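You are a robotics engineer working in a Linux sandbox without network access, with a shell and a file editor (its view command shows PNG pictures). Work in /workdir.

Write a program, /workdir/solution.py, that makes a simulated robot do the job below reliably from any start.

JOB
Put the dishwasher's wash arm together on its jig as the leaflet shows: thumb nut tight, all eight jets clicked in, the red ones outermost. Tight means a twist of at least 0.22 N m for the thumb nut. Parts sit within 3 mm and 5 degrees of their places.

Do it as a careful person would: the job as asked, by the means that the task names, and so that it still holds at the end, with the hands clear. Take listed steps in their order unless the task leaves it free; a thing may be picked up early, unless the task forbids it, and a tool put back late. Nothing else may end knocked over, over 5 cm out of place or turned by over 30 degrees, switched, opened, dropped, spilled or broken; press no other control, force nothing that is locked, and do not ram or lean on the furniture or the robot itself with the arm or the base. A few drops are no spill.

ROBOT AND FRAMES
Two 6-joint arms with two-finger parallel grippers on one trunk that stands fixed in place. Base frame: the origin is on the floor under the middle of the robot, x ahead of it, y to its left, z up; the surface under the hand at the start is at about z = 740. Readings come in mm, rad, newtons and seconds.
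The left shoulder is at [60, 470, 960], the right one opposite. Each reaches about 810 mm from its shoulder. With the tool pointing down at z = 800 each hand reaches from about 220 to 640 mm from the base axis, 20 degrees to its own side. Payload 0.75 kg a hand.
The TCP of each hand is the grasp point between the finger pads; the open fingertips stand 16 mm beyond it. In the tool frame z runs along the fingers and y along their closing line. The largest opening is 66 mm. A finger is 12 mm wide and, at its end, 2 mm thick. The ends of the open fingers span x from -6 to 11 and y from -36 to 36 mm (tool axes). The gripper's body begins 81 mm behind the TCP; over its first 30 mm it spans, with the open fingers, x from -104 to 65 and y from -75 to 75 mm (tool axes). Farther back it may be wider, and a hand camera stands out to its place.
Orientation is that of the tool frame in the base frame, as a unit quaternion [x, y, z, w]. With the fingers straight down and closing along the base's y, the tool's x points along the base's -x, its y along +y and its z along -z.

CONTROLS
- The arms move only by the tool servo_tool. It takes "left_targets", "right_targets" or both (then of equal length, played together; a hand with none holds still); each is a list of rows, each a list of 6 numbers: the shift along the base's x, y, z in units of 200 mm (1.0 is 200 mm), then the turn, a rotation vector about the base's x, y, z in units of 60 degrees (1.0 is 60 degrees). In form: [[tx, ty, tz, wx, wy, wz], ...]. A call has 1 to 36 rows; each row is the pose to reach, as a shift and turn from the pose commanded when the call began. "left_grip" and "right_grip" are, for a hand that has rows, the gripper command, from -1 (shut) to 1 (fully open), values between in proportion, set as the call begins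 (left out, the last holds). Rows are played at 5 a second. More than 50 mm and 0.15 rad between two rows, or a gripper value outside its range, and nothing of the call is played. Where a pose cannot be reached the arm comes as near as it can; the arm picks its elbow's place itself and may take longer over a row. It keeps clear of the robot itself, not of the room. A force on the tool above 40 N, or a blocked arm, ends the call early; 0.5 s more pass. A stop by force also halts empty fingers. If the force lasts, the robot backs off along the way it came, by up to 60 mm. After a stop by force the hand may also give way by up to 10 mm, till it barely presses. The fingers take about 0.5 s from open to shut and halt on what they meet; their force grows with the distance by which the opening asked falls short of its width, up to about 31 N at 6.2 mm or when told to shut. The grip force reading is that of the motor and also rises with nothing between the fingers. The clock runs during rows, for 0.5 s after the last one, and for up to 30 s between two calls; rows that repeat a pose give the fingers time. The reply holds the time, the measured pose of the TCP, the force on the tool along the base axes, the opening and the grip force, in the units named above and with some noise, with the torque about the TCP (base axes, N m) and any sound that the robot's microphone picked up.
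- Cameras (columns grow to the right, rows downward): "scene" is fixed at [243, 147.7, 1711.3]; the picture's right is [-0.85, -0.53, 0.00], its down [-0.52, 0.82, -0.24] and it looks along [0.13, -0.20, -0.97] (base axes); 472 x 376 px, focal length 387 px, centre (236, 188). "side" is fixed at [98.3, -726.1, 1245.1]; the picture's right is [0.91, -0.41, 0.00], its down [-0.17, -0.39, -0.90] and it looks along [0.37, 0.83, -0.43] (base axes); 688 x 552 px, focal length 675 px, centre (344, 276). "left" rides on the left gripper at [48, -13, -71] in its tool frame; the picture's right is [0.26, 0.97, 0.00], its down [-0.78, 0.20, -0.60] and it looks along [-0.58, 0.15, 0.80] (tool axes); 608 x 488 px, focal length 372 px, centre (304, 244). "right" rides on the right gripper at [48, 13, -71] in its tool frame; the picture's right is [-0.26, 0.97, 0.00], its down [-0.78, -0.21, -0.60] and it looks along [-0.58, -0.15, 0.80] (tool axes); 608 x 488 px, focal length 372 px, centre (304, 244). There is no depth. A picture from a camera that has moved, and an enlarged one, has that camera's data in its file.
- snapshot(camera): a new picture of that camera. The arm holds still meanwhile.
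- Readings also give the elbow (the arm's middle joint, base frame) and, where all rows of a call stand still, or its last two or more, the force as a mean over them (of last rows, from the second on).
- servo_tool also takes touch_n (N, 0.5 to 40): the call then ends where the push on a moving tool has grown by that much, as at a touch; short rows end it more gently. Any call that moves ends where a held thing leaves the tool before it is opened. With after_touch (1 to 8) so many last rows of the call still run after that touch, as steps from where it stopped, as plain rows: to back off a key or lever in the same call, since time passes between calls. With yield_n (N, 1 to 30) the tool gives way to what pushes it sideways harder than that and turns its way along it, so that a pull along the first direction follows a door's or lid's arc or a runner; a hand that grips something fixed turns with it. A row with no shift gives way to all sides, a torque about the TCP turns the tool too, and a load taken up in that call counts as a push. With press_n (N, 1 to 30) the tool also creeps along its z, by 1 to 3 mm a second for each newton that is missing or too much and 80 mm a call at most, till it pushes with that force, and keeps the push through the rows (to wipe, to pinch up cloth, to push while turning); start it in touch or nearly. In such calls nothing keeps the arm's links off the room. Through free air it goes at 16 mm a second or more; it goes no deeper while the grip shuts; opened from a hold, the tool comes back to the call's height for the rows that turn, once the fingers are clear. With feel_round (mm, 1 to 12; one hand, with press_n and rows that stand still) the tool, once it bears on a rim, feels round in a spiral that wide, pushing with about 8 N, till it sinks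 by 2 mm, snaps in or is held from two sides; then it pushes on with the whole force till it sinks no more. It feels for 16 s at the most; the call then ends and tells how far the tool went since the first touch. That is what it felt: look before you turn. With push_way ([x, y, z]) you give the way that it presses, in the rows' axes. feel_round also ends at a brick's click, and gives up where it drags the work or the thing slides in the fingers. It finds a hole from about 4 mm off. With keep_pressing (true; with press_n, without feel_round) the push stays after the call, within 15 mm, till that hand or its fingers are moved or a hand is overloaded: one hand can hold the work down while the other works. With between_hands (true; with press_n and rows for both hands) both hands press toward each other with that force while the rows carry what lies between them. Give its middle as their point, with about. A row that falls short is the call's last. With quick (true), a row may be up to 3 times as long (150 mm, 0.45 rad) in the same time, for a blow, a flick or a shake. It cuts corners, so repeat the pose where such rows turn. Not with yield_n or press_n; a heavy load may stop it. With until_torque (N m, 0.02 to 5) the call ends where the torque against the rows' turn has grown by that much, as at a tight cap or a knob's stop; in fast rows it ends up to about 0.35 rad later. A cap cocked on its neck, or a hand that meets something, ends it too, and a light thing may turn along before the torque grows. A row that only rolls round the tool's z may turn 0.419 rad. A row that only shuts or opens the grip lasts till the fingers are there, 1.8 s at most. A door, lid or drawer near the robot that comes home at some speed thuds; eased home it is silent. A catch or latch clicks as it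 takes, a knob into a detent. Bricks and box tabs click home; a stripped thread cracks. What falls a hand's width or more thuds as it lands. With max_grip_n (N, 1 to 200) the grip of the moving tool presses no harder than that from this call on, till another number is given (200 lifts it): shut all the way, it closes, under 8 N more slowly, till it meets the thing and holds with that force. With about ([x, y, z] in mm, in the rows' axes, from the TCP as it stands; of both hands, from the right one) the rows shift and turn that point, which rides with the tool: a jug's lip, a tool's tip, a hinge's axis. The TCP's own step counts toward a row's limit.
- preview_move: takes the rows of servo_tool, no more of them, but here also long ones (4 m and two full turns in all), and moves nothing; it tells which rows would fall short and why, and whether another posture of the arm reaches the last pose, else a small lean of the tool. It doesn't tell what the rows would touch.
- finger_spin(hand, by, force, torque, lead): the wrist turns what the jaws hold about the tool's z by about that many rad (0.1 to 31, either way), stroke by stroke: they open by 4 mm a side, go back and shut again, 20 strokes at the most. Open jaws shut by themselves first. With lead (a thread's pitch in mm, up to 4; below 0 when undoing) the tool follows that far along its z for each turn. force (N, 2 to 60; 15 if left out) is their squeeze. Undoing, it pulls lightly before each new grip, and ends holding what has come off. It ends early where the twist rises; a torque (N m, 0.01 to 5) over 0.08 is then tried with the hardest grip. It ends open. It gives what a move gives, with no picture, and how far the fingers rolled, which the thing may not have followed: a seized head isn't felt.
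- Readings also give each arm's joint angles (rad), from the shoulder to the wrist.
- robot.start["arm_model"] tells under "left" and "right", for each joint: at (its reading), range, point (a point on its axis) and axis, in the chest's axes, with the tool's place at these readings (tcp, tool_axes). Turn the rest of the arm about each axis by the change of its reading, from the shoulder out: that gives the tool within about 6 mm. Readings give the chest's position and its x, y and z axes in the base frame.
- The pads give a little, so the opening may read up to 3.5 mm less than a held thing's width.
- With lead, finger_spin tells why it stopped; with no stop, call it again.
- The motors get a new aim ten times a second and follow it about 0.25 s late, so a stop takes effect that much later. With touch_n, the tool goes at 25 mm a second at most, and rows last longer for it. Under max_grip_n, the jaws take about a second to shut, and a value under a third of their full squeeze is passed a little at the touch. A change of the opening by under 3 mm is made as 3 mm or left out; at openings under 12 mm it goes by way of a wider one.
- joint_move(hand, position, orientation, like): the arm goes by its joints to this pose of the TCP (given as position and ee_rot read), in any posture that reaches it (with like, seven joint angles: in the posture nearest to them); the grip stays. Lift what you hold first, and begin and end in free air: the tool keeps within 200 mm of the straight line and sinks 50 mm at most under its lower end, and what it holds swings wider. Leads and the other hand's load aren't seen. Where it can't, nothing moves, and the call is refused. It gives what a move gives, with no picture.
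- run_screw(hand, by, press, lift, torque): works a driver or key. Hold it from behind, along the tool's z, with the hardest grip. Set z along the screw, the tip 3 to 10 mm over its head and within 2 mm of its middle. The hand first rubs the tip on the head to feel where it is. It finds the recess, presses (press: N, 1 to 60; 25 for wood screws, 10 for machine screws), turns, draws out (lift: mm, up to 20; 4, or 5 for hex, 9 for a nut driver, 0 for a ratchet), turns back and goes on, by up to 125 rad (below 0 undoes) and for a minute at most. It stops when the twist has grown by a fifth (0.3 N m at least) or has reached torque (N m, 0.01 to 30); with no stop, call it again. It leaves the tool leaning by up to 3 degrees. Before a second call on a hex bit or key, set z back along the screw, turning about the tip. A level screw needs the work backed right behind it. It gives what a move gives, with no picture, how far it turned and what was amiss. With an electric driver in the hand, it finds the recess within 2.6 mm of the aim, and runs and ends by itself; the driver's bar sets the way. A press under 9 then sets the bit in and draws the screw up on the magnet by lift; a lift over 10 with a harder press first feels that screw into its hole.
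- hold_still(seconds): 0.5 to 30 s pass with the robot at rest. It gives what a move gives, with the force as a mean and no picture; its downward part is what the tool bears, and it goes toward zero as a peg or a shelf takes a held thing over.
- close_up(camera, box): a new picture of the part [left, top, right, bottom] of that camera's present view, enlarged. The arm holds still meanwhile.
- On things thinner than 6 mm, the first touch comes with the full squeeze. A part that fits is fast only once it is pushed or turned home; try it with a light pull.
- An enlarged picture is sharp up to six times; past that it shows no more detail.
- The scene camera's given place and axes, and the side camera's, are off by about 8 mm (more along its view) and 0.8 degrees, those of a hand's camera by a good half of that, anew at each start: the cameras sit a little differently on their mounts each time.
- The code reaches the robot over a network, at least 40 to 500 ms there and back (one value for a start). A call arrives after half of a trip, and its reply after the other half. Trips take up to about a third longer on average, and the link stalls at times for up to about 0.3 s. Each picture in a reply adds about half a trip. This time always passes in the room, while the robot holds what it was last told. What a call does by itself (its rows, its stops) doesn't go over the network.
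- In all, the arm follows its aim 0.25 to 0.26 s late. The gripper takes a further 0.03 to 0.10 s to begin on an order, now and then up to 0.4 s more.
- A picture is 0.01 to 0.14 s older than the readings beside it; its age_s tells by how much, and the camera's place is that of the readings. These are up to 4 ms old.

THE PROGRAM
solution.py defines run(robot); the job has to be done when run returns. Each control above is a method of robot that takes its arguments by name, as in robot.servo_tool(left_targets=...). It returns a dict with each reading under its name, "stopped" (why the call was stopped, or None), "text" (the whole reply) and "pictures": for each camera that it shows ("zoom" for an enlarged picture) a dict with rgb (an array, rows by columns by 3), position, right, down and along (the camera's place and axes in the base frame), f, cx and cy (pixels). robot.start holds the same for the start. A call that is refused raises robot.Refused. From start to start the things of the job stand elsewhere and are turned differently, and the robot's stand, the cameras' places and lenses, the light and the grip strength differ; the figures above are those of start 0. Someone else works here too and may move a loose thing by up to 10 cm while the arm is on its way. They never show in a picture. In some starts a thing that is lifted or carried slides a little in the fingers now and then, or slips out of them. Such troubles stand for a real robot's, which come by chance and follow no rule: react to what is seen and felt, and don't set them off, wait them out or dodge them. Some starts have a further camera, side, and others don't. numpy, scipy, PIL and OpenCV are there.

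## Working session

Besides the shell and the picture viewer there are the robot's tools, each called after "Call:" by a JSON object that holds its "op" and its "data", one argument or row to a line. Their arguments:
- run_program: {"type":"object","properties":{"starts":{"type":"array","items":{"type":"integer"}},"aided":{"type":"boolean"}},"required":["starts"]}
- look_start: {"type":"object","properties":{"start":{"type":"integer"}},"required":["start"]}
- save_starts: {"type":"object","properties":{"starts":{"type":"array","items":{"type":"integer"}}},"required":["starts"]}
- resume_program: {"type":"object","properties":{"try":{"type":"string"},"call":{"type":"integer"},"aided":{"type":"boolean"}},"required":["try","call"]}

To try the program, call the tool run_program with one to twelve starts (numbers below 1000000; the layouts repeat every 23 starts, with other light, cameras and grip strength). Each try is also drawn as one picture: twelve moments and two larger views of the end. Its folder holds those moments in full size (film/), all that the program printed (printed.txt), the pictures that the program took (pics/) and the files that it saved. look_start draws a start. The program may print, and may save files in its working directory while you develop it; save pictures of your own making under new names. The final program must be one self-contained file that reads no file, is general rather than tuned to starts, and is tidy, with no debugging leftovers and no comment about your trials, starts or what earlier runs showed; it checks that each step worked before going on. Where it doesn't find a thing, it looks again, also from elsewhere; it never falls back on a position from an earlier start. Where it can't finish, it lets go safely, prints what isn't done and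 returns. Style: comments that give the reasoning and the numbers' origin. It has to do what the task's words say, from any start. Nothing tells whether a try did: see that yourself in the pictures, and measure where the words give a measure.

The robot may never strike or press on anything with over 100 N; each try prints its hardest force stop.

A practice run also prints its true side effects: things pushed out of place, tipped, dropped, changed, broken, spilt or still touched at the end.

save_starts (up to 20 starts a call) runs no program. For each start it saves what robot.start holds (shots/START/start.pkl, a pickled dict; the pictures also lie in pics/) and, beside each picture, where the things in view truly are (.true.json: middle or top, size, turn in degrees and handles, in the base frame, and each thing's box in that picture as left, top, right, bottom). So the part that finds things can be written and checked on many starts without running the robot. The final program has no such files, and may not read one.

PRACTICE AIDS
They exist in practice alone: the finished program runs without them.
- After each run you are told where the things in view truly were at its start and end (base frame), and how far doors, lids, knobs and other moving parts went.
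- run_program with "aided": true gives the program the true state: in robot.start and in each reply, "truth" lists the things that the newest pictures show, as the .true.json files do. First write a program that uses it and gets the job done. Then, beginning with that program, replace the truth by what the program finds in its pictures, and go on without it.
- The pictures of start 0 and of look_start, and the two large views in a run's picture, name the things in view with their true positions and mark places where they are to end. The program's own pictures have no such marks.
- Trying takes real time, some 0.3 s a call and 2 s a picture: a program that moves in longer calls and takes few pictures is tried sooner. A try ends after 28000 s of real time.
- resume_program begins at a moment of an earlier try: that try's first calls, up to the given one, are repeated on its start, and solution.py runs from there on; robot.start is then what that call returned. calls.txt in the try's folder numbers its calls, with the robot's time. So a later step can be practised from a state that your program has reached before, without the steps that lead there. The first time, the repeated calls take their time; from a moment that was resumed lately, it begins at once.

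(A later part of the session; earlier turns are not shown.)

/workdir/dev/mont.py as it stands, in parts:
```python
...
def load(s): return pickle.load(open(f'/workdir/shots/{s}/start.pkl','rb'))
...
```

View /workdir/dev/m_scene.png

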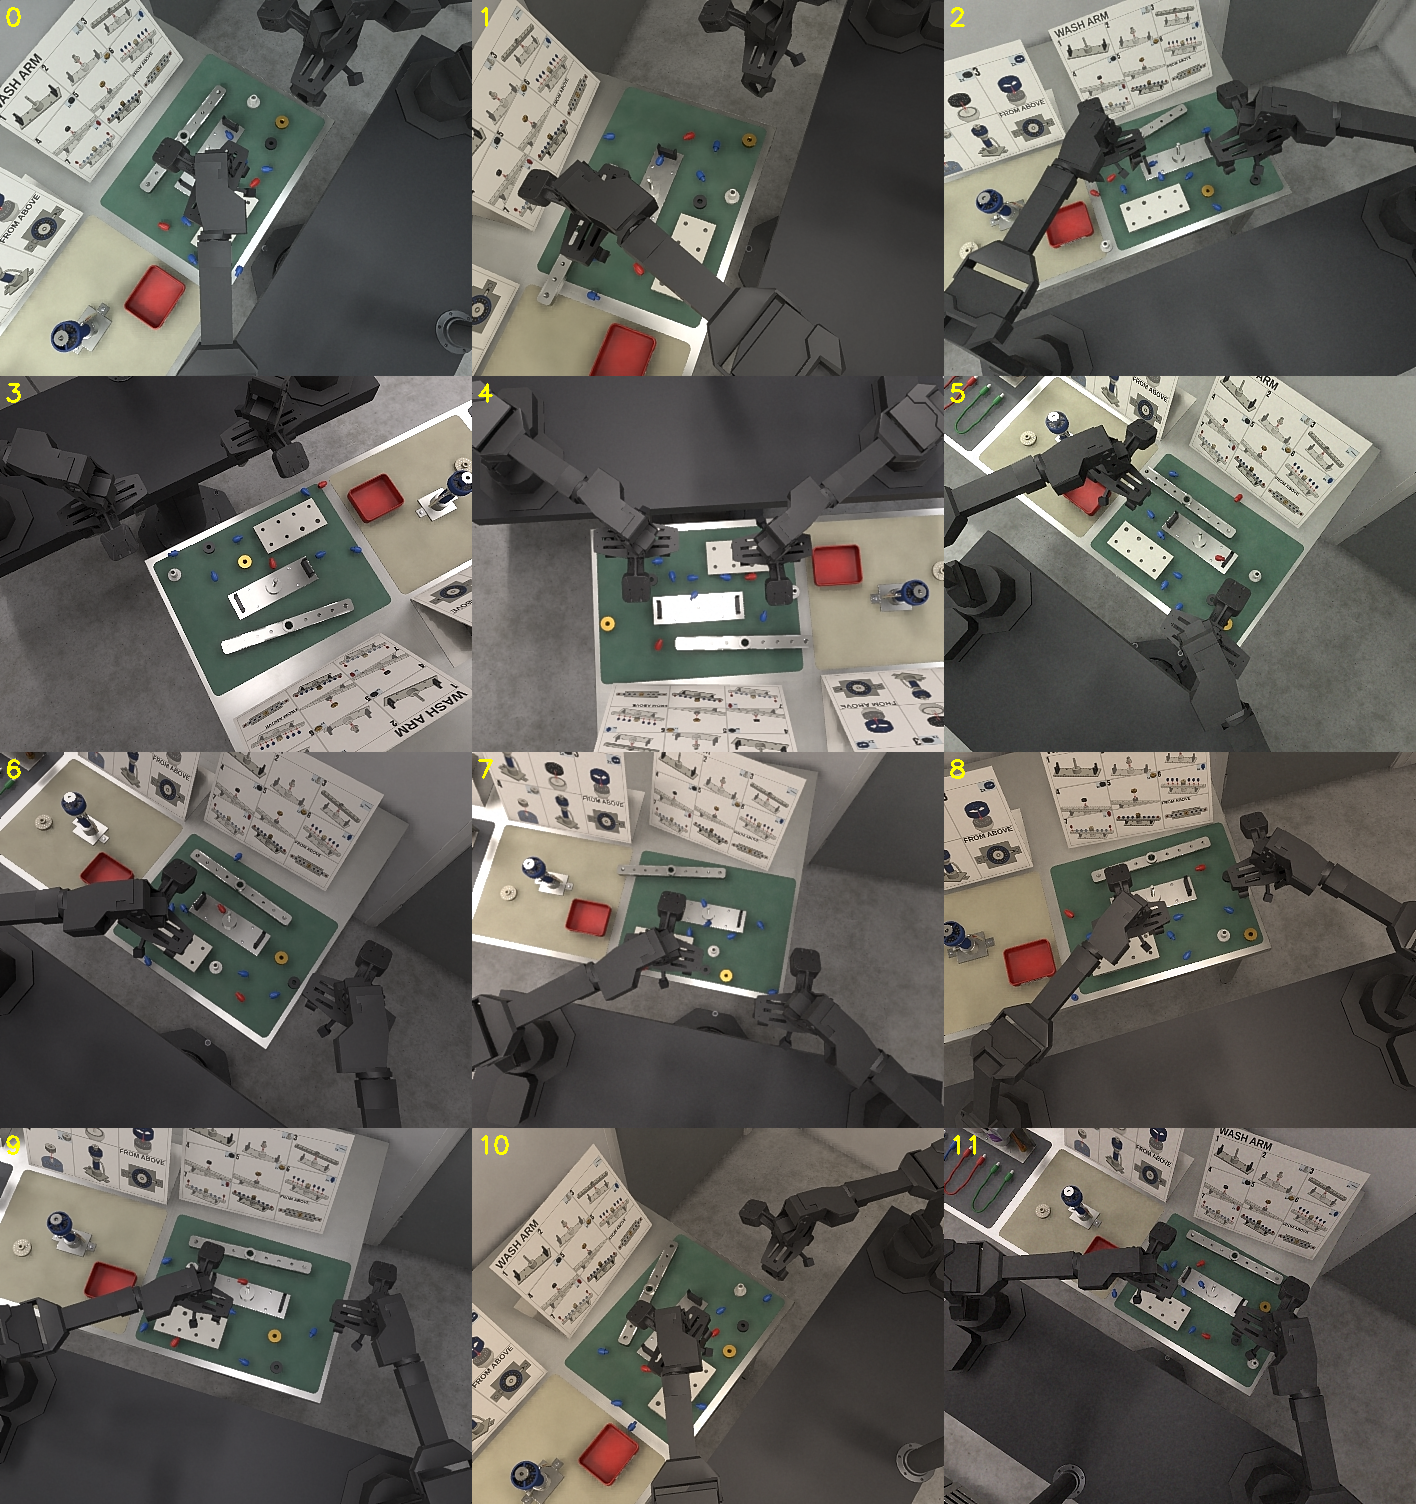

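View /workdir/dev/m_side.png

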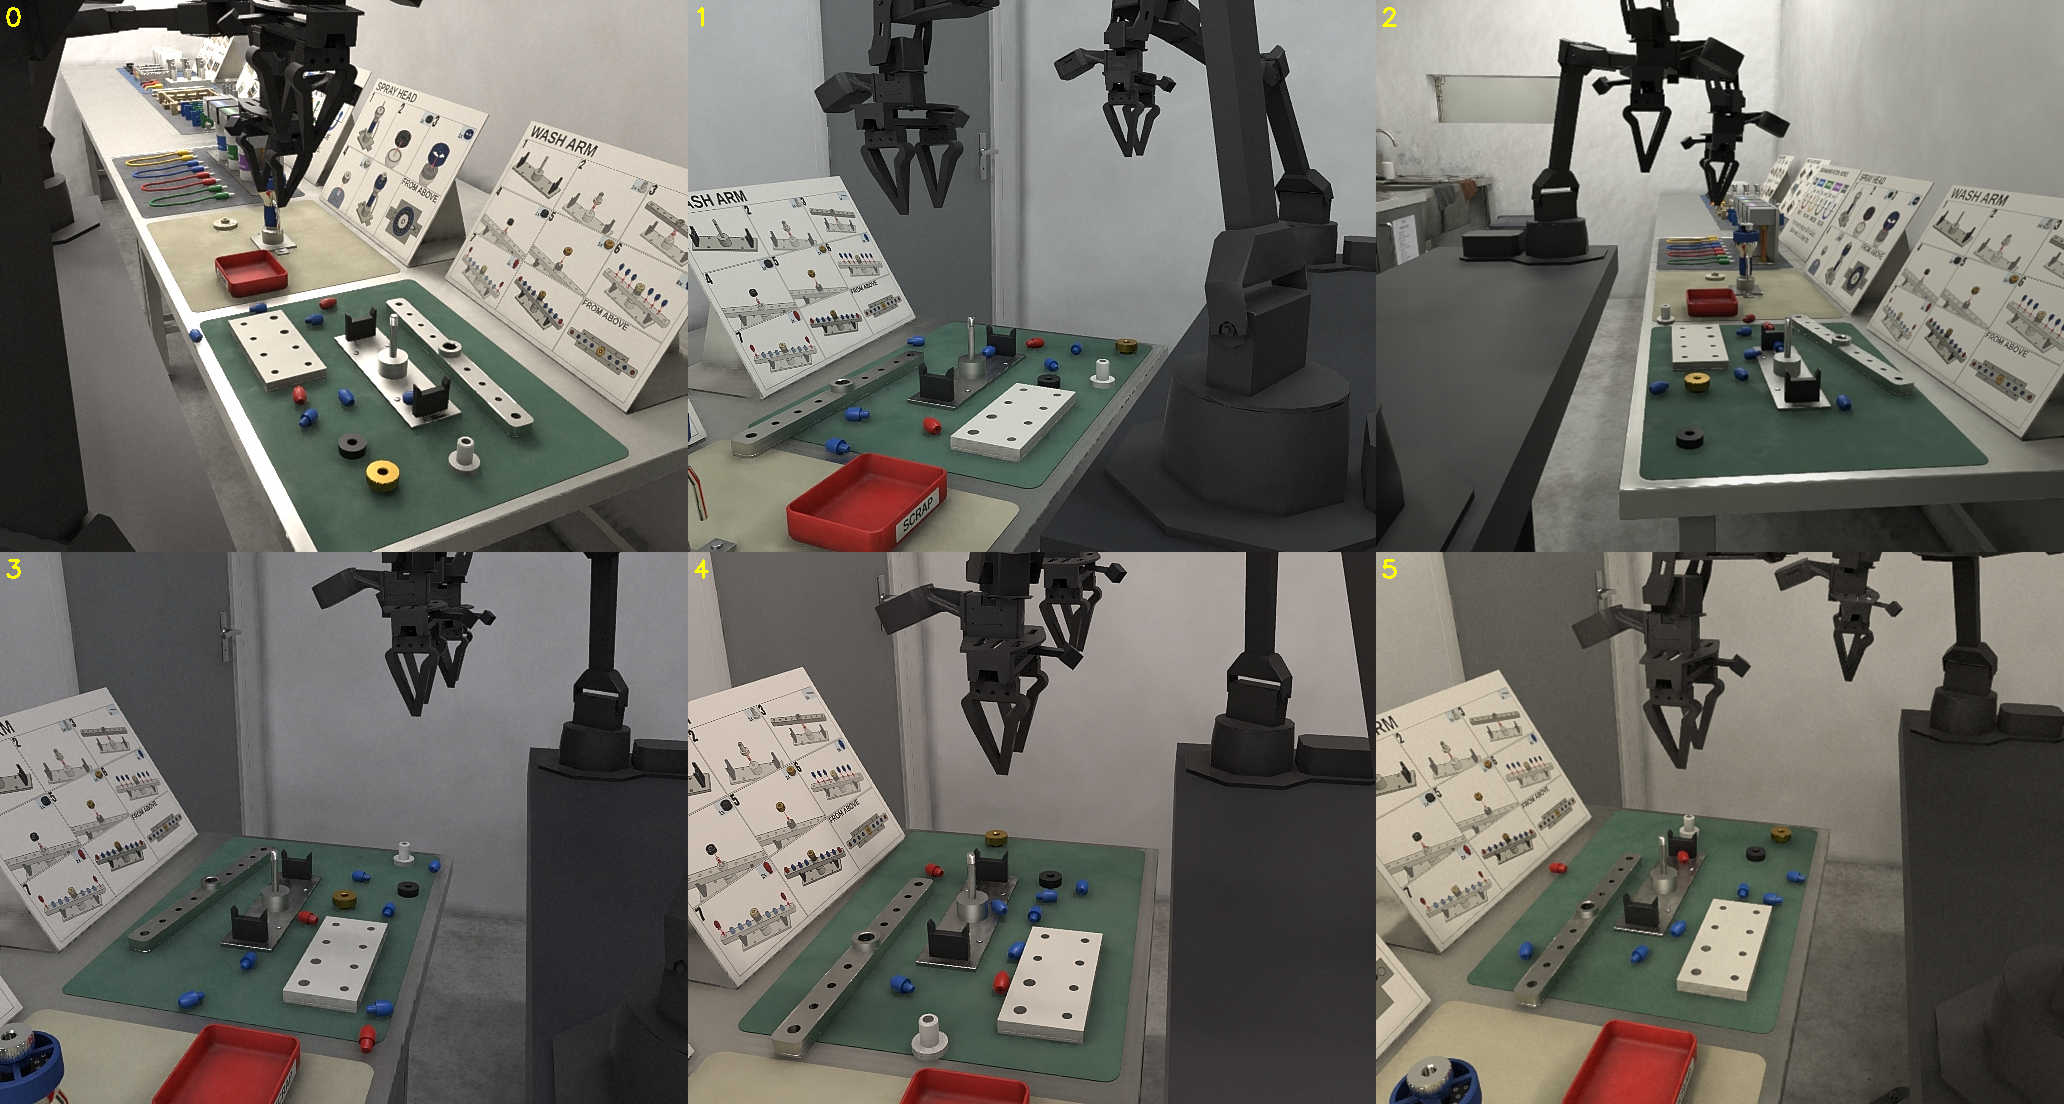

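```bash
cd /workdir; cat > dev/truth.py <<'E'
import json,glob,sys
def truth(s):
    T=[]
    for f in sorted(glob.glob(f'/workdir/shots/{s}/pics/*.true.json')):
        for t in json.load(open(f))['things']:
            if not any(u['name']==t['name'] and u['centre']==t['centre'] for u in T): T.append(t)
    return T
if __name__=='__main__':
    import pickle
    for s in map(int,sys.argv[1:]):
        d=pickle.load(open(f'/workdir/shots/{s}/start.pkl','rb'))
        print('==',s,d['left_position'],d['right_position'],d['chest position'], 'shoulders',d['arm_model']['left']['point'][1],d['arm_model']['right']['point'][1], 'f', [p['f'] for p in d['pictures'].values()])
        for t in sorted(truth(s),key=lambda t:t['name']):
            if any(k in t['name'] for k in ('jet','wash','bush','thrust','thumb','jig','scrap')): print('  ',t['name'],t['centre'],t['size'],t['yaw'],t['tilt'],t['foot_top_z'],{k:v for k,v in t.items() if k not in('name','centre','size','yaw','tilt','foot_top_z','box')})
E
python3 dev/truth.py 1 2 3 4 5 6 7 8 9 10 11
```

```text
== 1 [437.8, 318.1, 1017.9] [289.3, -22.1, 1067.4] [0.0, 0.0, 959.9] shoulders [60.0, 470.0, 0.0] [60.0, -470.0, 0.0] f [461.0, 371.5, 371.5, 694.8]
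   bearing bush [292.0, 89.0, 758.0] [34.0, 34.0, 34.0] 17.0 0 [741.0, 775.0] {}
   blue jet [369.0, -21.0, 750.0] [17.0, 17.0, 28.0] 97.0 90 [741.0, 758.0] {}
   blue jet [376.0, 66.0, 750.0] [17.0, 17.0, 28.0] 141.0 90 [741.0, 758.0] {}
   blue jet [482.0, 61.0, 756.0] [17.0, 17.0, 28.0] 131.0 91 [747.0, 765.0] {}
   blue jet [530.0, 326.0, 750.0] [17.0, 17.0, 28.0] -157.0 90 [741.0, 758.0] {}
   blue jet [497.0, 405.0, 749.0] [17.0, 17.0, 28.0] -92.0 90 [739.0, 758.0] {}
   blue jet [625.0, 42.0, 750.0] [17.0, 17.0, 28.0] 25.0 90 [741.0, 758.0] {}
   jet drainer [345.0, 260.0, 749.0] [180.0, 84.0, 16.0] -90.0 0 [741.0, 757.0] {}
   red jet [430.0, 319.0, 750.0] [17.0, 17.0, 28.0] -33.0 90 [741.0, 758.0] {}
   red jet [441.0, -25.0, 750.0] [17.0, 17.0, 28.0] 44.0 90 [741.0, 758.0] {}
   scrap tray [385.0, 500.0, 756.0] [120.0, 100.0, 30.0] -90.0 0 [741.0, 771.0] {}
   thrust ring [357.0, 127.0, 747.0] [32.0, 32.0, 12.0] 19.0 0 [741.0, 753.0] {}
   thumb nut [298.0, -61.0, 750.0] [34.0, 34.0, 18.0] -36.0 0 [741.0, 759.0] {}
   wash arm [584.0, 283.0, 755.0] [344.0, 32.0, 28.0] -92.0 0 [741.0, 769.0] {}
   wash arm leaflet [795.0, 116.0, 873.0] [420.0, 193.0, 265.0] -86.0 0 [740.0, 1005.0] {}
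== 2 [382.7, 168.9, 992.1] [278.3, -81.5, 1057.9] [-0.0, 0.0, 960.1] shoulders [60.0, 470.0, 0.0] [60.0, -470.0, 0.0] f [358.0, 371.5, 371.5, 583.0]
   bearing bush [292.0, 270.0, 758.0] [34.0, 34.0, 34.0] 41.0 4 [739.0, 777.0] {}
   blue jet [430.0, 175.0, 750.0] [17.0, 17.0, 28.0] -174.0 90 [741.0, 758.0] {}
   blue jet [474.0, 68.0, 756.0] [17.0, 17.0, 28.0] -85.0 90 [747.0, 764.0] {}
   blue jet [401.0, -16.0, 750.0] [17.0, 17.0, 28.0] 115.0 90 [741.0, 758.0] {}
   blue jet [430.0, 61.0, 751.0] [17.0, 17.0, 28.0] 174.0 98 [741.0, 762.0] {}
   blue jet [284.0, -55.0, 750.0] [17.0, 17.0, 28.0] 36.0 90 [741.0, 758.0] {}
   blue jet [522.0, -121.0, 750.0] [17.0, 17.0, 28.0] 4.0 90 [740.0, 760.0] {}
   jet drainer [345.0, 110.0, 749.0] [180.0, 84.0, 16.0] -90.0 0 [741.0, 757.0] {}
   red jet [478.0, 197.0, 750.0] [17.0, 17.0, 28.0] -65.0 90 [741.0, 758.0] {}
   red jet [450.0, 256.0, 748.0] [17.0, 17.0, 28.0] -137.0 90 [740.0, 757.0] {}
   scrap tray [385.0, 350.0, 756.0] [120.0, 100.0, 30.0] -90.0 0 [741.0, 771.0] {}
   thrust ring [320.0, -193.0, 747.0] [32.0, 32.0, 12.0] -54.0 0 [741.0, 753.0] {}
   thumb nut [336.0, -48.0, 750.0] [34.0, 34.0, 18.0] -167.0 0 [741.0, 759.0] {}
   wash arm [577.0, 77.0, 755.0] [344.0, 32.0, 28.0] 104.0 0 [741.0, 769.0] {}
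== 3 [324.9, 141.9, 1059.7] [316.1, -159.0, 1049.3] [0.0, -0.1, 960.0] shoulders [60.0, 470.0, 0.0] [60.0, -470.0, 0.0] f [396.2, 371.5, 371.5, 682.2]
   bearing bush [372.0, -122.0, 758.0] [34.0, 34.0, 34.0] -64.0 0 [741.0, 775.0] {}
   blue jet [328.0, 297.0, 750.0] [17.0, 17.0, 28.0] 21.0 90 [741.0, 758.0] {}
   blue jet [533.0, 331.0, 750.0] [17.0, 17.0, 28.0] -129.0 90 [741.0, 758.0] {}
   blue jet [318.0, -101.0, 750.0] [17.0, 17.0, 28.0] -103.0 90 [741.0, 758.0] {}
   blue jet [423.0, -32.0, 750.0] [17.0, 17.0, 28.0] 174.0 90 [741.0, 758.0] {}
   blue jet [361.0, 70.0, 750.0] [17.0, 17.0, 28.0] 88.0 90 [741.0, 758.0] {}
   blue jet [501.0, 242.0, 750.0] [17.0, 17.0, 28.0] 87.0 90 [741.0, 758.0] {}
   jet drainer [395.0, 210.0, 749.0] [180.0, 84.0, 16.0] -90.0 0 [741.0, 757.0] {}
   red jet [464.0, 118.0, 750.0] [17.0, 17.0, 28.0] 165.0 90 [741.0, 758.0] {}
   red jet [330.0, 349.0, 749.0] [17.0, 17.0, 28.0] 56.0 76 [736.0, 762.0] {}
   thrust ring [346.0, -9.0, 747.0] [32.0, 32.0, 12.0] 160.0 0 [741.0, 753.0] {}
   thumb nut [428.0, 56.0, 750.0] [34.0, 34.0, 18.0] 65.0 0 [741.0, 759.0] {}
   wash arm [625.0, 74.0, 755.0] [344.0, 32.0, 28.0] -99.0 0 [741.0, 769.0] {}
== 4 [342.4, 90.4, 1013.4] [314.7, -162.7, 1071.2] [0.0, 0.2, 960.0] shoulders [60.0, 470.0, 0.0] [60.0, -470.0, 0.0] f [516.5, 371.5, 371.5, 708.7]
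   bearing bush [395.0, 184.0, 758.0] [34.0, 34.0, 34.0] -131.0 0 [741.0, 775.0] {}
   blue jet [336.0, -122.0, 750.0] [17.0, 17.0, 28.0] 11.0 90 [741.0, 758.0] {}
   blue jet [342.0, -70.0, 750.0] [17.0, 17.0, 28.0] 91.0 90 [741.0, 758.0] {}
   blue jet [346.0, 14.0, 750.0] [17.0, 17.0, 28.0] -15.0 90 [739.0, 761.0] {}
   blue jet [389.0, -71.0, 756.0] [17.0, 17.0, 28.0] 46.0 90 [746.0, 766.0] {}
   blue jet [294.0, -158.0, 750.0] [17.0, 17.0, 28.0] -86.0 90 [741.0, 758.0] {}
   blue jet [451.0, 104.0, 750.0] [17.0, 17.0, 28.0] 159.0 90 [741.0, 758.0] {}
   jet drainer [295.0, 60.0, 749.0] [180.0, 84.0, 16.0] -90.0 0 [741.0, 757.0] {}
   red jet [505.0, -165.0, 750.0] [17.0, 17.0, 28.0] 154.0 90 [741.0, 758.0] {}
   red jet [350.0, 78.0, 750.0] [17.0, 17.0, 28.0] -83.0 90 [741.0, 758.0] {}
   scrap tray [335.0, 300.0, 756.0] [120.0, 100.0, 30.0] -90.0 0 [741.0, 771.0] {}
   thrust ring [340.0, -176.0, 747.0] [32.0, 32.0, 12.0] -31.0 0 [741.0, 753.0] {}
   thumb nut [445.0, -290.0, 750.0] [34.0, 34.0, 18.0] -117.0 0 [741.0, 759.0] {}
   wash arm [514.0, 50.0, 755.0] [344.0, 32.0, 28.0] -93.0 0 [741.0, 769.0] {}
== 5 [432.5, 294.7, 1030.4] [287.2, -39.2, 1053.5] [-0.1, -0.0, 960.0] shoulders [60.0, 470.0, 0.0] [60.0, -470.0, 0.0] f [353.9, 371.5, 371.5, 642.0]
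   bearing bush [534.0, -47.0, 758.0] [34.0, 34.0, 34.0] 52.0 0 [741.0, 775.0] {}
   blue jet [402.0, 130.0, 750.0] [17.0, 17.0, 28.0] 96.0 90 [741.0, 758.0] {}
   blue jet [467.0, 239.0, 750.0] [17.0, 17.0, 28.0] -105.0 90 [741.0, 758.0] {}
   blue jet [332.0, 71.0, 750.0] [17.0, 17.0, 28.0] 169.0 90 [741.0, 758.0] {}
   blue jet [643.0, 330.0, 750.0] [17.0, 17.0, 28.0] -68.0 90 [741.0, 758.0] {}
   blue jet [500.0, 306.0, 750.0] [17.0, 17.0, 28.0] 76.0 90 [741.0, 758.0] {}
   blue jet [356.0, 141.0, 750.0] [17.0, 17.0, 28.0] -178.0 90 [741.0, 758.0] {}
   jet drainer [395.0, 260.0, 749.0] [180.0, 84.0, 16.0] -90.0 0 [741.0, 757.0] {}
   red jet [698.0, 128.0, 750.0] [17.0, 17.0, 28.0] 52.0 98 [738.0, 761.0] {}
   red jet [513.0, 62.0, 756.0] [17.0, 17.0, 28.0] -64.0 90 [747.0, 764.0] {}
   scrap tray [435.0, 500.0, 756.0] [120.0, 100.0, 30.0] -90.0 0 [741.0, 771.0] {}
   thrust ring [406.0, 9.0, 747.0] [32.0, 32.0, 12.0] -154.0 0 [741.0, 753.0] {}
   thumb nut [375.0, -59.0, 750.0] [34.0, 34.0, 18.0] -131.0 0 [741.0, 759.0] {}
   wash arm [595.0, 244.0, 755.0] [344.0, 32.0, 28.0] -91.0 0 [741.0, 769.0] {}
== 6 [332.2, 123.6, 1047.8] [409.0, -231.7, 1021.6] [-0.1, -0.0, 960.0] shoulders [60.0, 470.0, 0.0] [60.0, -470.0, 0.0] f [381.7, 371.5, 371.5, 758.3]
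   bearing bush [396.0, 49.0, 758.0] [34.0, 34.0, 34.0] 75.0 0 [741.0, 775.0] {}
   blue jet [482.0, 217.0, 750.0] [17.0, 17.0, 28.0] -109.0 90 [741.0, 758.0] {}
   blue jet [307.0, 209.0, 748.0] [17.0, 17.0, 28.0] 64.0 90 [740.0, 757.0] {}
   blue jet [424.0, -121.0, 750.0] [17.0, 17.0, 28.0] -37.0 90 [741.0, 758.0] {}
   blue jet [700.0, 185.0, 748.0] [17.0, 17.0, 28.0] 138.0 90 [740.0, 757.0] {}
   blue jet [424.0, -21.0, 750.0] [17.0, 17.0, 28.0] 112.0 90 [741.0, 758.0] {}
   blue jet [465.0, 247.0, 750.0] [17.0, 17.0, 28.0] -63.0 90 [739.0, 761.0] {}
   jet drainer [394.0, 177.0, 749.0] [180.0, 84.0, 16.0] -90.0 0 [741.0, 757.0] {}
   red jet [540.0, 130.0, 756.0] [17.0, 17.0, 28.0] 71.0 90 [747.0, 764.0] {}
   red jet [368.0, -50.0, 750.0] [17.0, 17.0, 28.0] 78.0 90 [741.0, 758.0] {}
   scrap tray [435.0, 450.0, 756.0] [120.0, 100.0, 30.0] -90.0 0 [741.0, 771.0] {}
   thrust ring [480.0, -146.0, 747.0] [32.0, 32.0, 12.0] -51.0 0 [741.0, 753.0] {}
   thumb nut [516.0, -82.0, 750.0] [34.0, 34.0, 18.0] 173.0 0 [741.0, 759.0] {}
   wash arm [624.0, 126.0, 755.0] [344.0, 32.0, 28.0] -93.0 0 [741.0, 769.0] {}
== 7 [324.4, 142.6, 1056.5] [265.3, -117.9, 1068.3] [-0.0, 0.1, 959.9] shoulders [60.0, 470.0, 0.0] [60.0, -470.0, 0.0] f [339.0, 371.5, 371.5, 657.8]
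   bearing bush [410.0, 51.0, 758.0] [34.0, 34.0, 34.0] -32.0 0 [741.0, 775.0] {}
   blue jet [488.0, 86.0, 756.0] [17.0, 17.0, 28.0] 130.0 90 [747.0, 764.0] {}
   blue jet [467.0, 6.0, 750.0] [17.0, 17.0, 28.0] -146.0 90 [740.0, 760.0] {}
   blue jet [324.0, -146.0, 750.0] [17.0, 17.0, 28.0] -64.0 90 [741.0, 758.0] {}
   blue jet [454.0, 135.0, 750.0] [17.0, 17.0, 28.0] 9.0 90 [741.0, 758.0] {}
   blue jet [519.0, -76.0, 750.0] [17.0, 17.0, 28.0] -138.0 90 [741.0, 758.0] {}
   blue jet [552.0, 110.0, 756.0] [17.0, 17.0, 28.0] 33.0 90 [747.0, 764.0] {}
   jet drainer [395.0, 210.0, 749.0] [180.0, 84.0, 16.0] -90.0 0 [741.0, 757.0] {}
   red jet [510.0, 225.0, 750.0] [17.0, 17.0, 28.0] 61.0 90 [739.0, 761.0] {}
   red jet [318.0, 250.0, 750.0] [17.0, 17.0, 28.0] -69.0 90 [741.0, 758.0] {}
   scrap tray [435.0, 450.0, 756.0] [120.0, 100.0, 30.0] -90.0 0 [741.0, 771.0] {}
   thrust ring [349.0, 64.0, 747.0] [32.0, 32.0, 12.0] -32.0 0 [741.0, 753.0] {}
   thumb nut [344.0, 0.0, 750.0] [34.0, 34.0, 18.0] 63.0 0 [741.0, 759.0] {}
   wash arm [634.0, 233.0, 755.0] [344.0, 32.0, 28.0] 99.0 0 [741.0, 769.0] {}
== 8 [346.4, 75.2, 1029.3] [360.4, -212.8, 1059.5] [0.0, 0.0, 960.0] shoulders [60.0, 470.0, 0.0] [60.0, -470.0, 0.0] f [515.9, 371.5, 371.5, 758.3]
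   bearing bush [364.0, -162.0, 758.0] [34.0, 34.0, 34.0] -150.0 0 [741.0, 775.0] {}
   blue jet [339.0, -52.0, 750.0] [17.0, 17.0, 28.0] -54.0 90 [741.0, 758.0] {}
   blue jet [449.0, -60.0, 750.0] [17.0, 17.0, 28.0] -85.0 90 [741.0, 758.0] {}
   blue jet [313.0, 260.0, 754.0] [17.0, 17.0, 28.0] 129.0 180 [740.0, 768.0] {}
   blue jet [429.0, -197.0, 750.0] [17.0, 17.0, 28.0] 47.0 90 [741.0, 758.0] {}
   blue jet [403.0, -27.0, 750.0] [17.0, 17.0, 28.0] -158.0 90 [741.0, 758.0] {}
   blue jet [464.0, 179.0, 750.0] [17.0, 17.0, 28.0] -75.0 90 [741.0, 758.0] {}
   jet drainer [395.0, 110.0, 749.0] [180.0, 84.0, 16.0] -90.0 0 [741.0, 757.0] {}
   red jet [569.0, -160.0, 750.0] [17.0, 17.0, 28.0] 90.0 90 [741.0, 758.0] {}
   red jet [541.0, 222.0, 750.0] [17.0, 17.0, 28.0] 37.0 90 [741.0, 758.0] {}
   scrap tray [435.0, 350.0, 756.0] [120.0, 100.0, 30.0] -90.0 0 [741.0, 771.0] {}
   thrust ring [524.0, -227.0, 747.0] [32.0, 32.0, 12.0] 138.0 0 [741.0, 753.0] {}
   thumb nut [344.0, -231.0, 750.0] [34.0, 34.0, 18.0] 77.0 0 [741.0, 759.0] {}
   wash arm [630.0, -36.0, 755.0] [344.0, 32.0, 28.0] 93.0 0 [741.0, 769.0] {}
== 9 [345.7, 76.2, 990.7] [380.1, -269.6, 1047.6] [0.1, 0.1, 960.1] shoulders [60.0, 470.0, 0.0] [60.0, -470.0, 0.0] f [516.5, 371.5, 371.5, 699.2]
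   bearing bush [497.0, 156.0, 758.0] [34.0, 34.0, 34.0] 47.0 0 [741.0, 775.0] {}
   blue jet [413.0, 18.0, 750.0] [17.0, 17.0, 28.0] 171.0 90 [740.0, 760.0] {}
   blue jet [498.0, 230.0, 750.0] [17.0, 17.0, 28.0] -48.0 90 [741.0, 758.0] {}
   blue jet [291.0, -55.0, 750.0] [17.0, 17.0, 28.0] 79.0 90 [741.0, 758.0] {}
   blue jet [362.0, 260.0, 748.0] [17.0, 17.0, 28.0] 131.0 90 [737.0, 760.0] {}
   blue jet [420.0, -209.0, 750.0] [17.0, 17.0, 28.0] 163.0 90 [741.0, 758.0] {}
   blue jet [300.0, 228.0, 750.0] [17.0, 17.0, 28.0] 162.0 90 [741.0, 758.0] {}
   jet drainer [345.0, 110.0, 749.0] [180.0, 84.0, 16.0] -90.0 0 [741.0, 757.0] {}
   red jet [287.0, 135.0, 750.0] [17.0, 17.0, 28.0] -19.0 90 [741.0, 758.0] {}
   red jet [500.0, 12.0, 756.0] [17.0, 17.0, 28.0] 92.0 90 [747.0, 764.0] {}
   scrap tray [385.0, 350.0, 756.0] [120.0, 100.0, 30.0] -90.0 0 [741.0, 771.0] {}
   thrust ring [303.0, -141.0, 747.0] [32.0, 32.0, 12.0] -34.0 0 [741.0, 753.0] {}
   thumb nut [380.0, -113.0, 750.0] [34.0, 34.0, 18.0] 160.0 0 [741.0, 759.0] {}
   wash arm [580.0, 15.0, 755.0] [344.0, 32.0, 28.0] 93.0 0 [741.0, 769.0] {}
== 10 [316.0, 160.8, 1038.7] [265.6, -115.9, 1084.2] [-0.1, 0.2, 960.1] shoulders [60.0, 470.0, 0.0] [60.0, -470.0, 0.0] f [516.5, 371.5, 371.5, 597.8]
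   bearing bush [388.0, -161.0, 758.0] [34.0, 34.0, 34.0] 34.0 0 [741.0, 775.0] {}
   blue jet [456.0, 292.0, 750.0] [17.0, 17.0, 28.0] 32.0 90 [741.0, 758.0] {}
   blue jet [386.0, 312.0, 748.0] [17.0, 17.0, 28.0] -91.0 90 [740.0, 757.0] {}
   blue jet [576.0, 206.0, 750.0] [17.0, 17.0, 28.0] -152.0 90 [741.0, 758.0] {}
   blue jet [277.0, 170.0, 750.0] [17.0, 17.0, 28.0] 25.0 90 [741.0, 758.0] {}
   blue jet [395.0, -78.0, 750.0] [17.0, 17.0, 28.0] -110.0 90 [741.0, 758.0] {}
   blue jet [313.0, -188.0, 750.0] [17.0, 17.0, 28.0] -102.0 90 [741.0, 758.0] {}
   jet drainer [345.0, 160.0, 749.0] [180.0, 84.0, 16.0] -90.0 0 [741.0, 757.0] {}
   red jet [369.0, -14.0, 750.0] [17.0, 17.0, 28.0] 82.0 90 [741.0, 758.0] {}
   red jet [452.0, 175.0, 750.0] [17.0, 17.0, 28.0] -160.0 90 [741.0, 758.0] {}
   scrap tray [385.0, 400.0, 756.0] [120.0, 100.0, 30.0] -90.0 0 [741.0, 771.0] {}
   thrust ring [319.0, -76.0, 747.0] [32.0, 32.0, 12.0] -136.0 0 [741.0, 753.0] {}
   thumb nut [305.0, 8.0, 750.0] [34.0, 34.0, 18.0] 175.0 0 [741.0, 759.0] {}
   wash arm [589.0, -6.0, 755.0] [344.0, 32.0, 28.0] -75.0 0 [741.0, 769.0] {}
== 11 [345.2, 79.2, 1013.4] [358.5, -215.6, 1057.3] [0.0, -0.1, 960.0] shoulders [60.0, 470.0, 0.0] [60.0, -470.0, 0.0] f [322.7, 371.5, 371.5, 758.3]
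   bearing bush [340.0, -284.0, 758.0] [34.0, 34.0, 34.0] 113.0 0 [741.0, 775.0] {}
   blue jet [461.0, 111.0, 750.0] [17.0, 17.0, 28.0] 132.0 90 [738.0, 762.0] {}
   blue jet [329.0, -68.0, 750.0] [17.0, 17.0, 28.0] 165.0 90 [741.0, 758.0] {}
   blue jet [302.0, 209.0, 749.0] [17.0, 17.0, 28.0] 128.0 90 [737.0, 760.0] {}
   blue jet [471.0, -19.0, 756.0] [17.0, 17.0, 28.0] -116.0 90 [747.0, 764.0] {}
   blue jet [422.0, 19.0, 750.0] [17.0, 17.0, 28.0] 131.0 90 [740.0, 760.0] {}
   blue jet [486.0, 94.0, 750.0] [17.0, 17.0, 28.0] -95.0 90 [740.0, 760.0] {}
   jet drainer [345.0, 60.0, 749.0] [180.0, 84.0, 16.0] -90.0 0 [741.0, 757.0] {}
   red jet [336.0, -116.0, 750.0] [17.0, 17.0, 28.0] 101.0 90 [741.0, 758.0] {}
   red jet [532.0, 21.0, 750.0] [17.0, 17.0, 28.0] 151.0 90 [741.0, 758.0] {}
   scrap tray [385.0, 300.0, 756.0] [120.0, 100.0, 30.0] -90.0 0 [741.0, 771.0] {}
   thrust ring [374.0, -205.0, 747.0] [32.0, 32.0, 12.0] 148.0 0 [741.0, 753.0] {}
   thumb nut [513.0, -228.0, 750.0] [34.0, 34.0, 18.0] 160.0 0 [741.0, 759.0] {}
   wash arm [606.0, -61.0, 755.0] [344.0, 32.0, 28.0] -87.0 0 [741.0, 769.0] {}
```

```bash
cd /workdir; cat > solution.py <<'E'
import numpy as np, os, time
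from scipy.spatial.transform import Rotation as Rot
def run(robot):
    print(os.getcwd(), os.listdir('.'))
    t=time.time()
    r=robot.close_up(camera='side',box=[440,110,688,420]); print(r['text']); print({k:v for k,v in r['pictures']['zoom'].items() if k!='rgb'}, r['pictures']['zoom']['rgb'].shape, time.time()-t)
    r=robot.close_up(camera='side',box=[320,290,480,440])
    r=robot.close_up(camera='side',box=[280,370,500,510])
    r=robot.close_up(camera='right',box=[305,290,545,488])
    r=robot.close_up(camera='right',box=[330,20,440,130])
    print(time.time()-t)
    rows=[[0.6*(i+1)/10,0.2*(i+1)/10,-1.0*(i+1)/10,0,0,0] for i in range(10)]
    r=robot.servo_tool(right_targets=rows); print(r['text']); print(r.keys(), r['pictures'].keys(), time.time()-t)
    r=robot.snapshot(camera='right'); print(r['text'], time.time()-t)
    r=robot.preview_move(right_targets=[[1.5,0,0,0,0,0]]); print(r)
    r=robot.hold_still(seconds=1); print(r['text'])
    print(robot.start.keys(), [a for a in dir(robot) if not a.startswith('_')])
E
```

```text
(no output)
```

Call:
{"op": "run_program", "data": {
  "starts": [0],
  "aided": true
}}

```text
start 0: the program ran to its end; ended at 7 s after 9 calls; force stops 0; side effects: none; picture: runs/002_start0/film.png
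truly, at the start (base frame, mm): bearing bush middle [457.0, -252.0, 758.0], turned -45.0 degrees; wash arm middle [554.0, -67.0, 755.0], turned -92.0 degrees; thrust ring middle [356.0, -177.0, 747.0], turned 94.0 degrees; thumb nut middle [362.0, -240.0, 750.0], turned -140.0 degrees; blue jet middle [426.0, 111.0, 750.0], turned 167.0 degrees; blue jet middle [387.0, -91.0, 750.0], turned 94.0 degrees; blue jet middle [460.0, -135.0, 756.0], turned -19.0 degrees; red jet middle [467.0, 152.0, 750.0], turned 12.0 degrees; blue jet middle [251.0, 144.0, 748.0], turned -174.0 degrees; blue jet middle [360.0, 181.0, 750.0], turned 163.0 degrees; blue jet middle [328.0, -112.0, 750.0], turned -147.0 degrees; red jet middle [335.0, -64.0, 750.0], turned 75.0 degrees; jet drainer middle [345.0, 60.0, 749.0], turned -90.0 degrees; scrap tray middle [385.0, 300.0, 756.0], turned -90.0 degrees; knurled nut middle [475.0, 445.0, 890.0], turned -90.0 degrees; spray guard middle [475.0, 445.0, 872.0], turned -90.0 degrees
truly, at the end (base frame, mm): bearing bush middle [457.0, -252.0, 758.0], turned -45.0 degrees; wash arm middle [554.0, -67.0, 755.0], turned -92.0 degrees; thrust ring middle [356.0, -177.0, 747.0], turned 94.0 degrees; thumb nut middle [362.0, -240.0, 750.0], turned -140.0 degrees; blue jet middle [426.0, 111.0, 750.0], turned 167.0 degrees; blue jet middle [387.0, -91.0, 750.0], turned 94.0 degrees; blue jet middle [460.0, -135.0, 756.0], turned -19.0 degrees; red jet middle [467.0, 152.0, 750.0], turned 12.0 degrees; blue jet middle [251.0, 144.0, 748.0], turned -174.0 degrees; blue jet middle [360.0, 181.0, 750.0], turned 163.0 degrees; blue jet middle [328.0, -112.0, 750.0], turned -147.0 degrees; red jet middle [335.0, -64.0, 750.0], turned 75.0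 degrees; jet drainer middle [345.0, 60.0, 749.0], turned -90.0 degrees; scrap tray middle [385.0, 300.0, 756.0], turned -90.0 degrees; wash arm leaflet middle [787.0, -47.0, 873.0], turned -90.0 degrees; knurled nut middle [475.0, 445.0, 890.0], turned -90.0 degrees
_top_z': [747.0, 764.0]}, {'name': 'red jet', 'centre': [467.0, 152.0, 750.0], 'size': [17.0, 17.0, 28.0], 'yaw': 12.0, 'tilt': 90, 'foot_top_z': [741.0, 758.0]}, {'name': 'blue jet', 'centre': [251.0, 144.0, 748.0], 'size': [17.0, 17.0, 28.0], 'yaw': -174.0, 'tilt': 90, 'foot_top_z': [737.0, 760.0]}, {'name': 'blue jet', 'centre': [360.0, 181.0, 750.0], 'size': [17.0, 17.0, 28.0], 'yaw': 163.0, 'tilt': 90, 'foot_top_z': [741.0, 758.0]}, {'name': 'blue jet', 'centre': [328.0, -112.0, 750.0], 'size': [17.0, 17.0, 28.0], 'yaw': -147.0, 'tilt': 90, 'foot_top_z': [741.0, 758.0]}, {'name': 'red jet', 'centre': [335.0, -64.0, 750.0], 'size': [17.0, 17.0, 28.0], 'yaw': 75.0, 'tilt': 90, 'foot_top_z': [741.0, 758.0]}, {'name': 'jet drainer', 'centre': [345.0, 60.0, 749.0], 'size': [180.0, 84.0, 16.0], 'yaw': -90.0, 'tilt': 0, 'foot_top_z': [741.0, 757.0]}, {'name': 'scrap tray', 'centre': [385.0, 300.0, 756.0], 'size': [120.0, 100.0, 30.0], 'yaw': -90.0, 'tilt': 0, 'foot_top_z': [741.0, 771.0]}, {'name': 'wash arm leaflet', 'centre': [787.0, -47.0, 873.0], 'size': [420.0, 193.0, 265.0], 'yaw': -90.0, 'tilt': 0, 'foot_top_z': [740.0, 1005.0]}, {'name': 'knurled nut', 'centre': [475.0, 445.0, 890.0], 'size': [28.0, 28.0, 17.0], 'yaw': -90.0, 'tilt': 0, 'foot_top_z': [882.0, 899.0]}], 'pictures': {}}
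clock: 6.9
left_position: [351.3, 44.9, 991.0]
left_ee_rot: [0.0, 1.0, 0.005, -0.004]
left_wrist_force: [0.3, 1.2, 0.1]
left_mean force: [-0.25, 0.62, 0.27]
left_moment: [0.0, -0.02, 0.0]
left_finger_gap: 66.1
left_grasp_force: 0.1
left_joint angles: [0.969, 0.6, 0.0, 0.916, 0.002, 1.639, 0.969]
left_elbow: [184.0, 289.9, 1174.2]
right_position: [420.3, -144.9, 919.0]
right_ee_rot: [0.0, 1.0, -0.004, -0.004]
right_wrist_force: [-3.7, -2.4, -0.2]
right_mean force: [-3.74, -2.88, -0.28]
right_moment: [-0.07, 0.03, 0.01]
right_finger_gap: 66.1
right_grasp_force: 0.0
right_joint angles: [0.735, 0.504, 0.0, 1.319, 0.0, 1.33, 0.733]
right_elbow: [205.9, -338.0, 1193.8]
chest position: [-0.0, -0.0, 960.0]
chest axes: [[1.0, 0.0, 0.0], [0.0, 1.0, 0.0], [0.0, 0.0, 1.0]]
dict_keys(['stopped', 'text', 'clock', 'left_position', 'left_ee_rot', 'left_wrist_force', 'left_moment', 'left_finger_gap', 'left_grasp_force', 'left_joint angles', 'left_elbow', 'right_position', 'right_ee_rot', 'right_wrist_force', 'right_moment', 'right_finger_gap', 'right_grasp_force', 'right_joint angles', 'right_elbow', 'chest position', 'chest axes', 'truth', 'pictures', 'arm_model']) ['Refused', 'start']
```

```bash
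cd /workdir; ls -R runs/002_start0 | head -60; cut -c1-300 runs/002_start0/printed.txt | head -120; cat runs/002_start0/calls.txt | cut -c1-200
```

```text
runs/002_start0:
calls.txt
film
film.png
pics
printed.txt
solution.py

runs/002_start0/film:
00_0s.png
01_0s.png
02_0s.png
03_5s.png
04_5s.png
05_5s.png
06_5s.png
07_5s.png
08_5s.png
09_7s.png
10_7s.png
11_7s.png

runs/002_start0/pics:
000_left.json
000_left.png
000_right.json
000_right.png
000_scene.json
000_scene.png
000_side.json
000_side.png
001_zoom.json
001_zoom.png
002_zoom.json
002_zoom.png
003_zoom.json
003_zoom.png
004_zoom.json
004_zoom.png
005_zoom.json
005_zoom.png
007_right.json
007_right.png
/workdir/runs/002_start0 ['.link', 'solution.py', 'printed.txt', 'pics']
1.78 times; it has an f, cx and cy of its own
{'position': array([  98.3, -726.1, 1245.1]), 'right': array([ 0.9138, -0.4062,  0.    ]), 'down': array([-0.1735, -0.3904, -0.9041]), 'along': array([ 0.3672,  0.8262, -0.4273]), 'f': 1201.6, 'cx': 75.5, 'cy': 295.6, 'age_s': 0.043} (552, 688, 3) 0.8945741653442383
3.6763322353363037
clock: 4.5
left_position: [351.2, 44.9, 990.9]
left_ee_rot: [0.0, 1.0, 0.005, -0.004]
left_wrist_force: [0.6, 0.3, 0.6]
left_moment: [0.02, -0.01, 0.0]
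left_finger_gap: 66.1
left_grasp_force: 0.2
left_joint angles: [0.97, 0.6, 0.0, 0.916, 0.002, 1.641, 0.969]
left_elbow: [184.0, 289.9, 1174.2]
right_position: [418.4, -145.3, 919.6]
right_ee_rot: [0.0, 1.0, -0.004, -0.005]
right_wrist_force: [-2.9, -2.2, 0.1]
right_moment: [-0.08, 0.05, -0.05]
right_finger_gap: 66.1
right_grasp_force: 0.2
right_joint angles: [0.737, 0.499, 0.0, 1.325, 0.0, 1.33, 0.735]
right_elbow: [205.0, -338.0, 1195.0]
right joints allow a turn about the tool's z of: [2.269, -3.665]
chest position: [-0.0, -0.0, 960.0]
chest axes: [[1.0, 0.0, 0.0], [0.0, 1.0, 0.0], [0.0, 0.0, 1.0]]
dict_keys(['stopped', 'text', 'clock', 'left_position', 'left_ee_rot', 'left_wrist_force', 'left_moment', 'left_finger_gap', 'left_grasp_force', 'left_joint angles', 'left_elbow', 'right_position', 'right_ee_rot', 'right_wrist_force', 'right_moment', 'right_finger_gap', 'right_grasp_force', 'right_j
taken 5.803581714630127
{'stopped': None, 'text': 'right hand would fall short: row 1 (row 1: the arm is stretched; short by 179.0 mm and 0.0 rad; no clear posture reaches the last pose from here)', 'right hand would fall short': 'row 1 (row 1: the arm is stretched; short by 179.0 mm and 0.0 rad; no clear posture reaches t
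clock: 6.9
left_position: [351.3, 44.9, 991.0]
left_ee_rot: [0.0, 1.0, 0.005, -0.004]
left_wrist_force: [0.3, 1.2, 0.1]
left_mean force: [-0.25, 0.62, 0.27]
left_moment: [0.0, -0.02, 0.0]
left_finger_gap: 66.1
left_grasp_force: 0.1
left_joint angles: [0.969, 0.6, 0.0, 0.916, 0.002, 1.639, 0.969]
left_elbow: [184.0, 289.9, 1174.2]
right_position: [420.3, -144.9, 919.0]
right_ee_rot: [0.0, 1.0, -0.004, -0.004]
right_wrist_force: [-3.7, -2.4, -0.2]
right_mean force: [-3.74, -2.88, -0.28]
right_moment: [-0.07, 0.03, 0.01]
right_finger_gap: 66.1
right_grasp_force: 0.0
right_joint angles: [0.735, 0.504, 0.0, 1.319, 0.0, 1.33, 0.733]
right_elbow: [205.9, -338.0, 1193.8]
chest position: [-0.0, -0.0, 960.0]
chest axes: [[1.0, 0.0, 0.0], [0.0, 1.0, 0.0], [0.0, 0.0, 1.0]]
dict_keys(['stopped', 'text', 'clock', 'left_position', 'left_ee_rot', 'left_wrist_force', 'left_moment', 'left_finger_gap', 'left_grasp_force', 'left_joint angles', 'left_elbow', 'right_position', 'right_ee_rot', 'right_wrist_force', 'right_moment', 'right_finger_gap', 'right_grasp_force', 'right_j
1 0.2 s close_up
2 0.5 s close_up
3 0.9 s close_up
4 1.3 s close_up
5 1.6 s close_up
6 4.5 s servo_tool
7 4.7 s snapshot
8 5.1 s preview_move
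9 6.9 s hold_still
```

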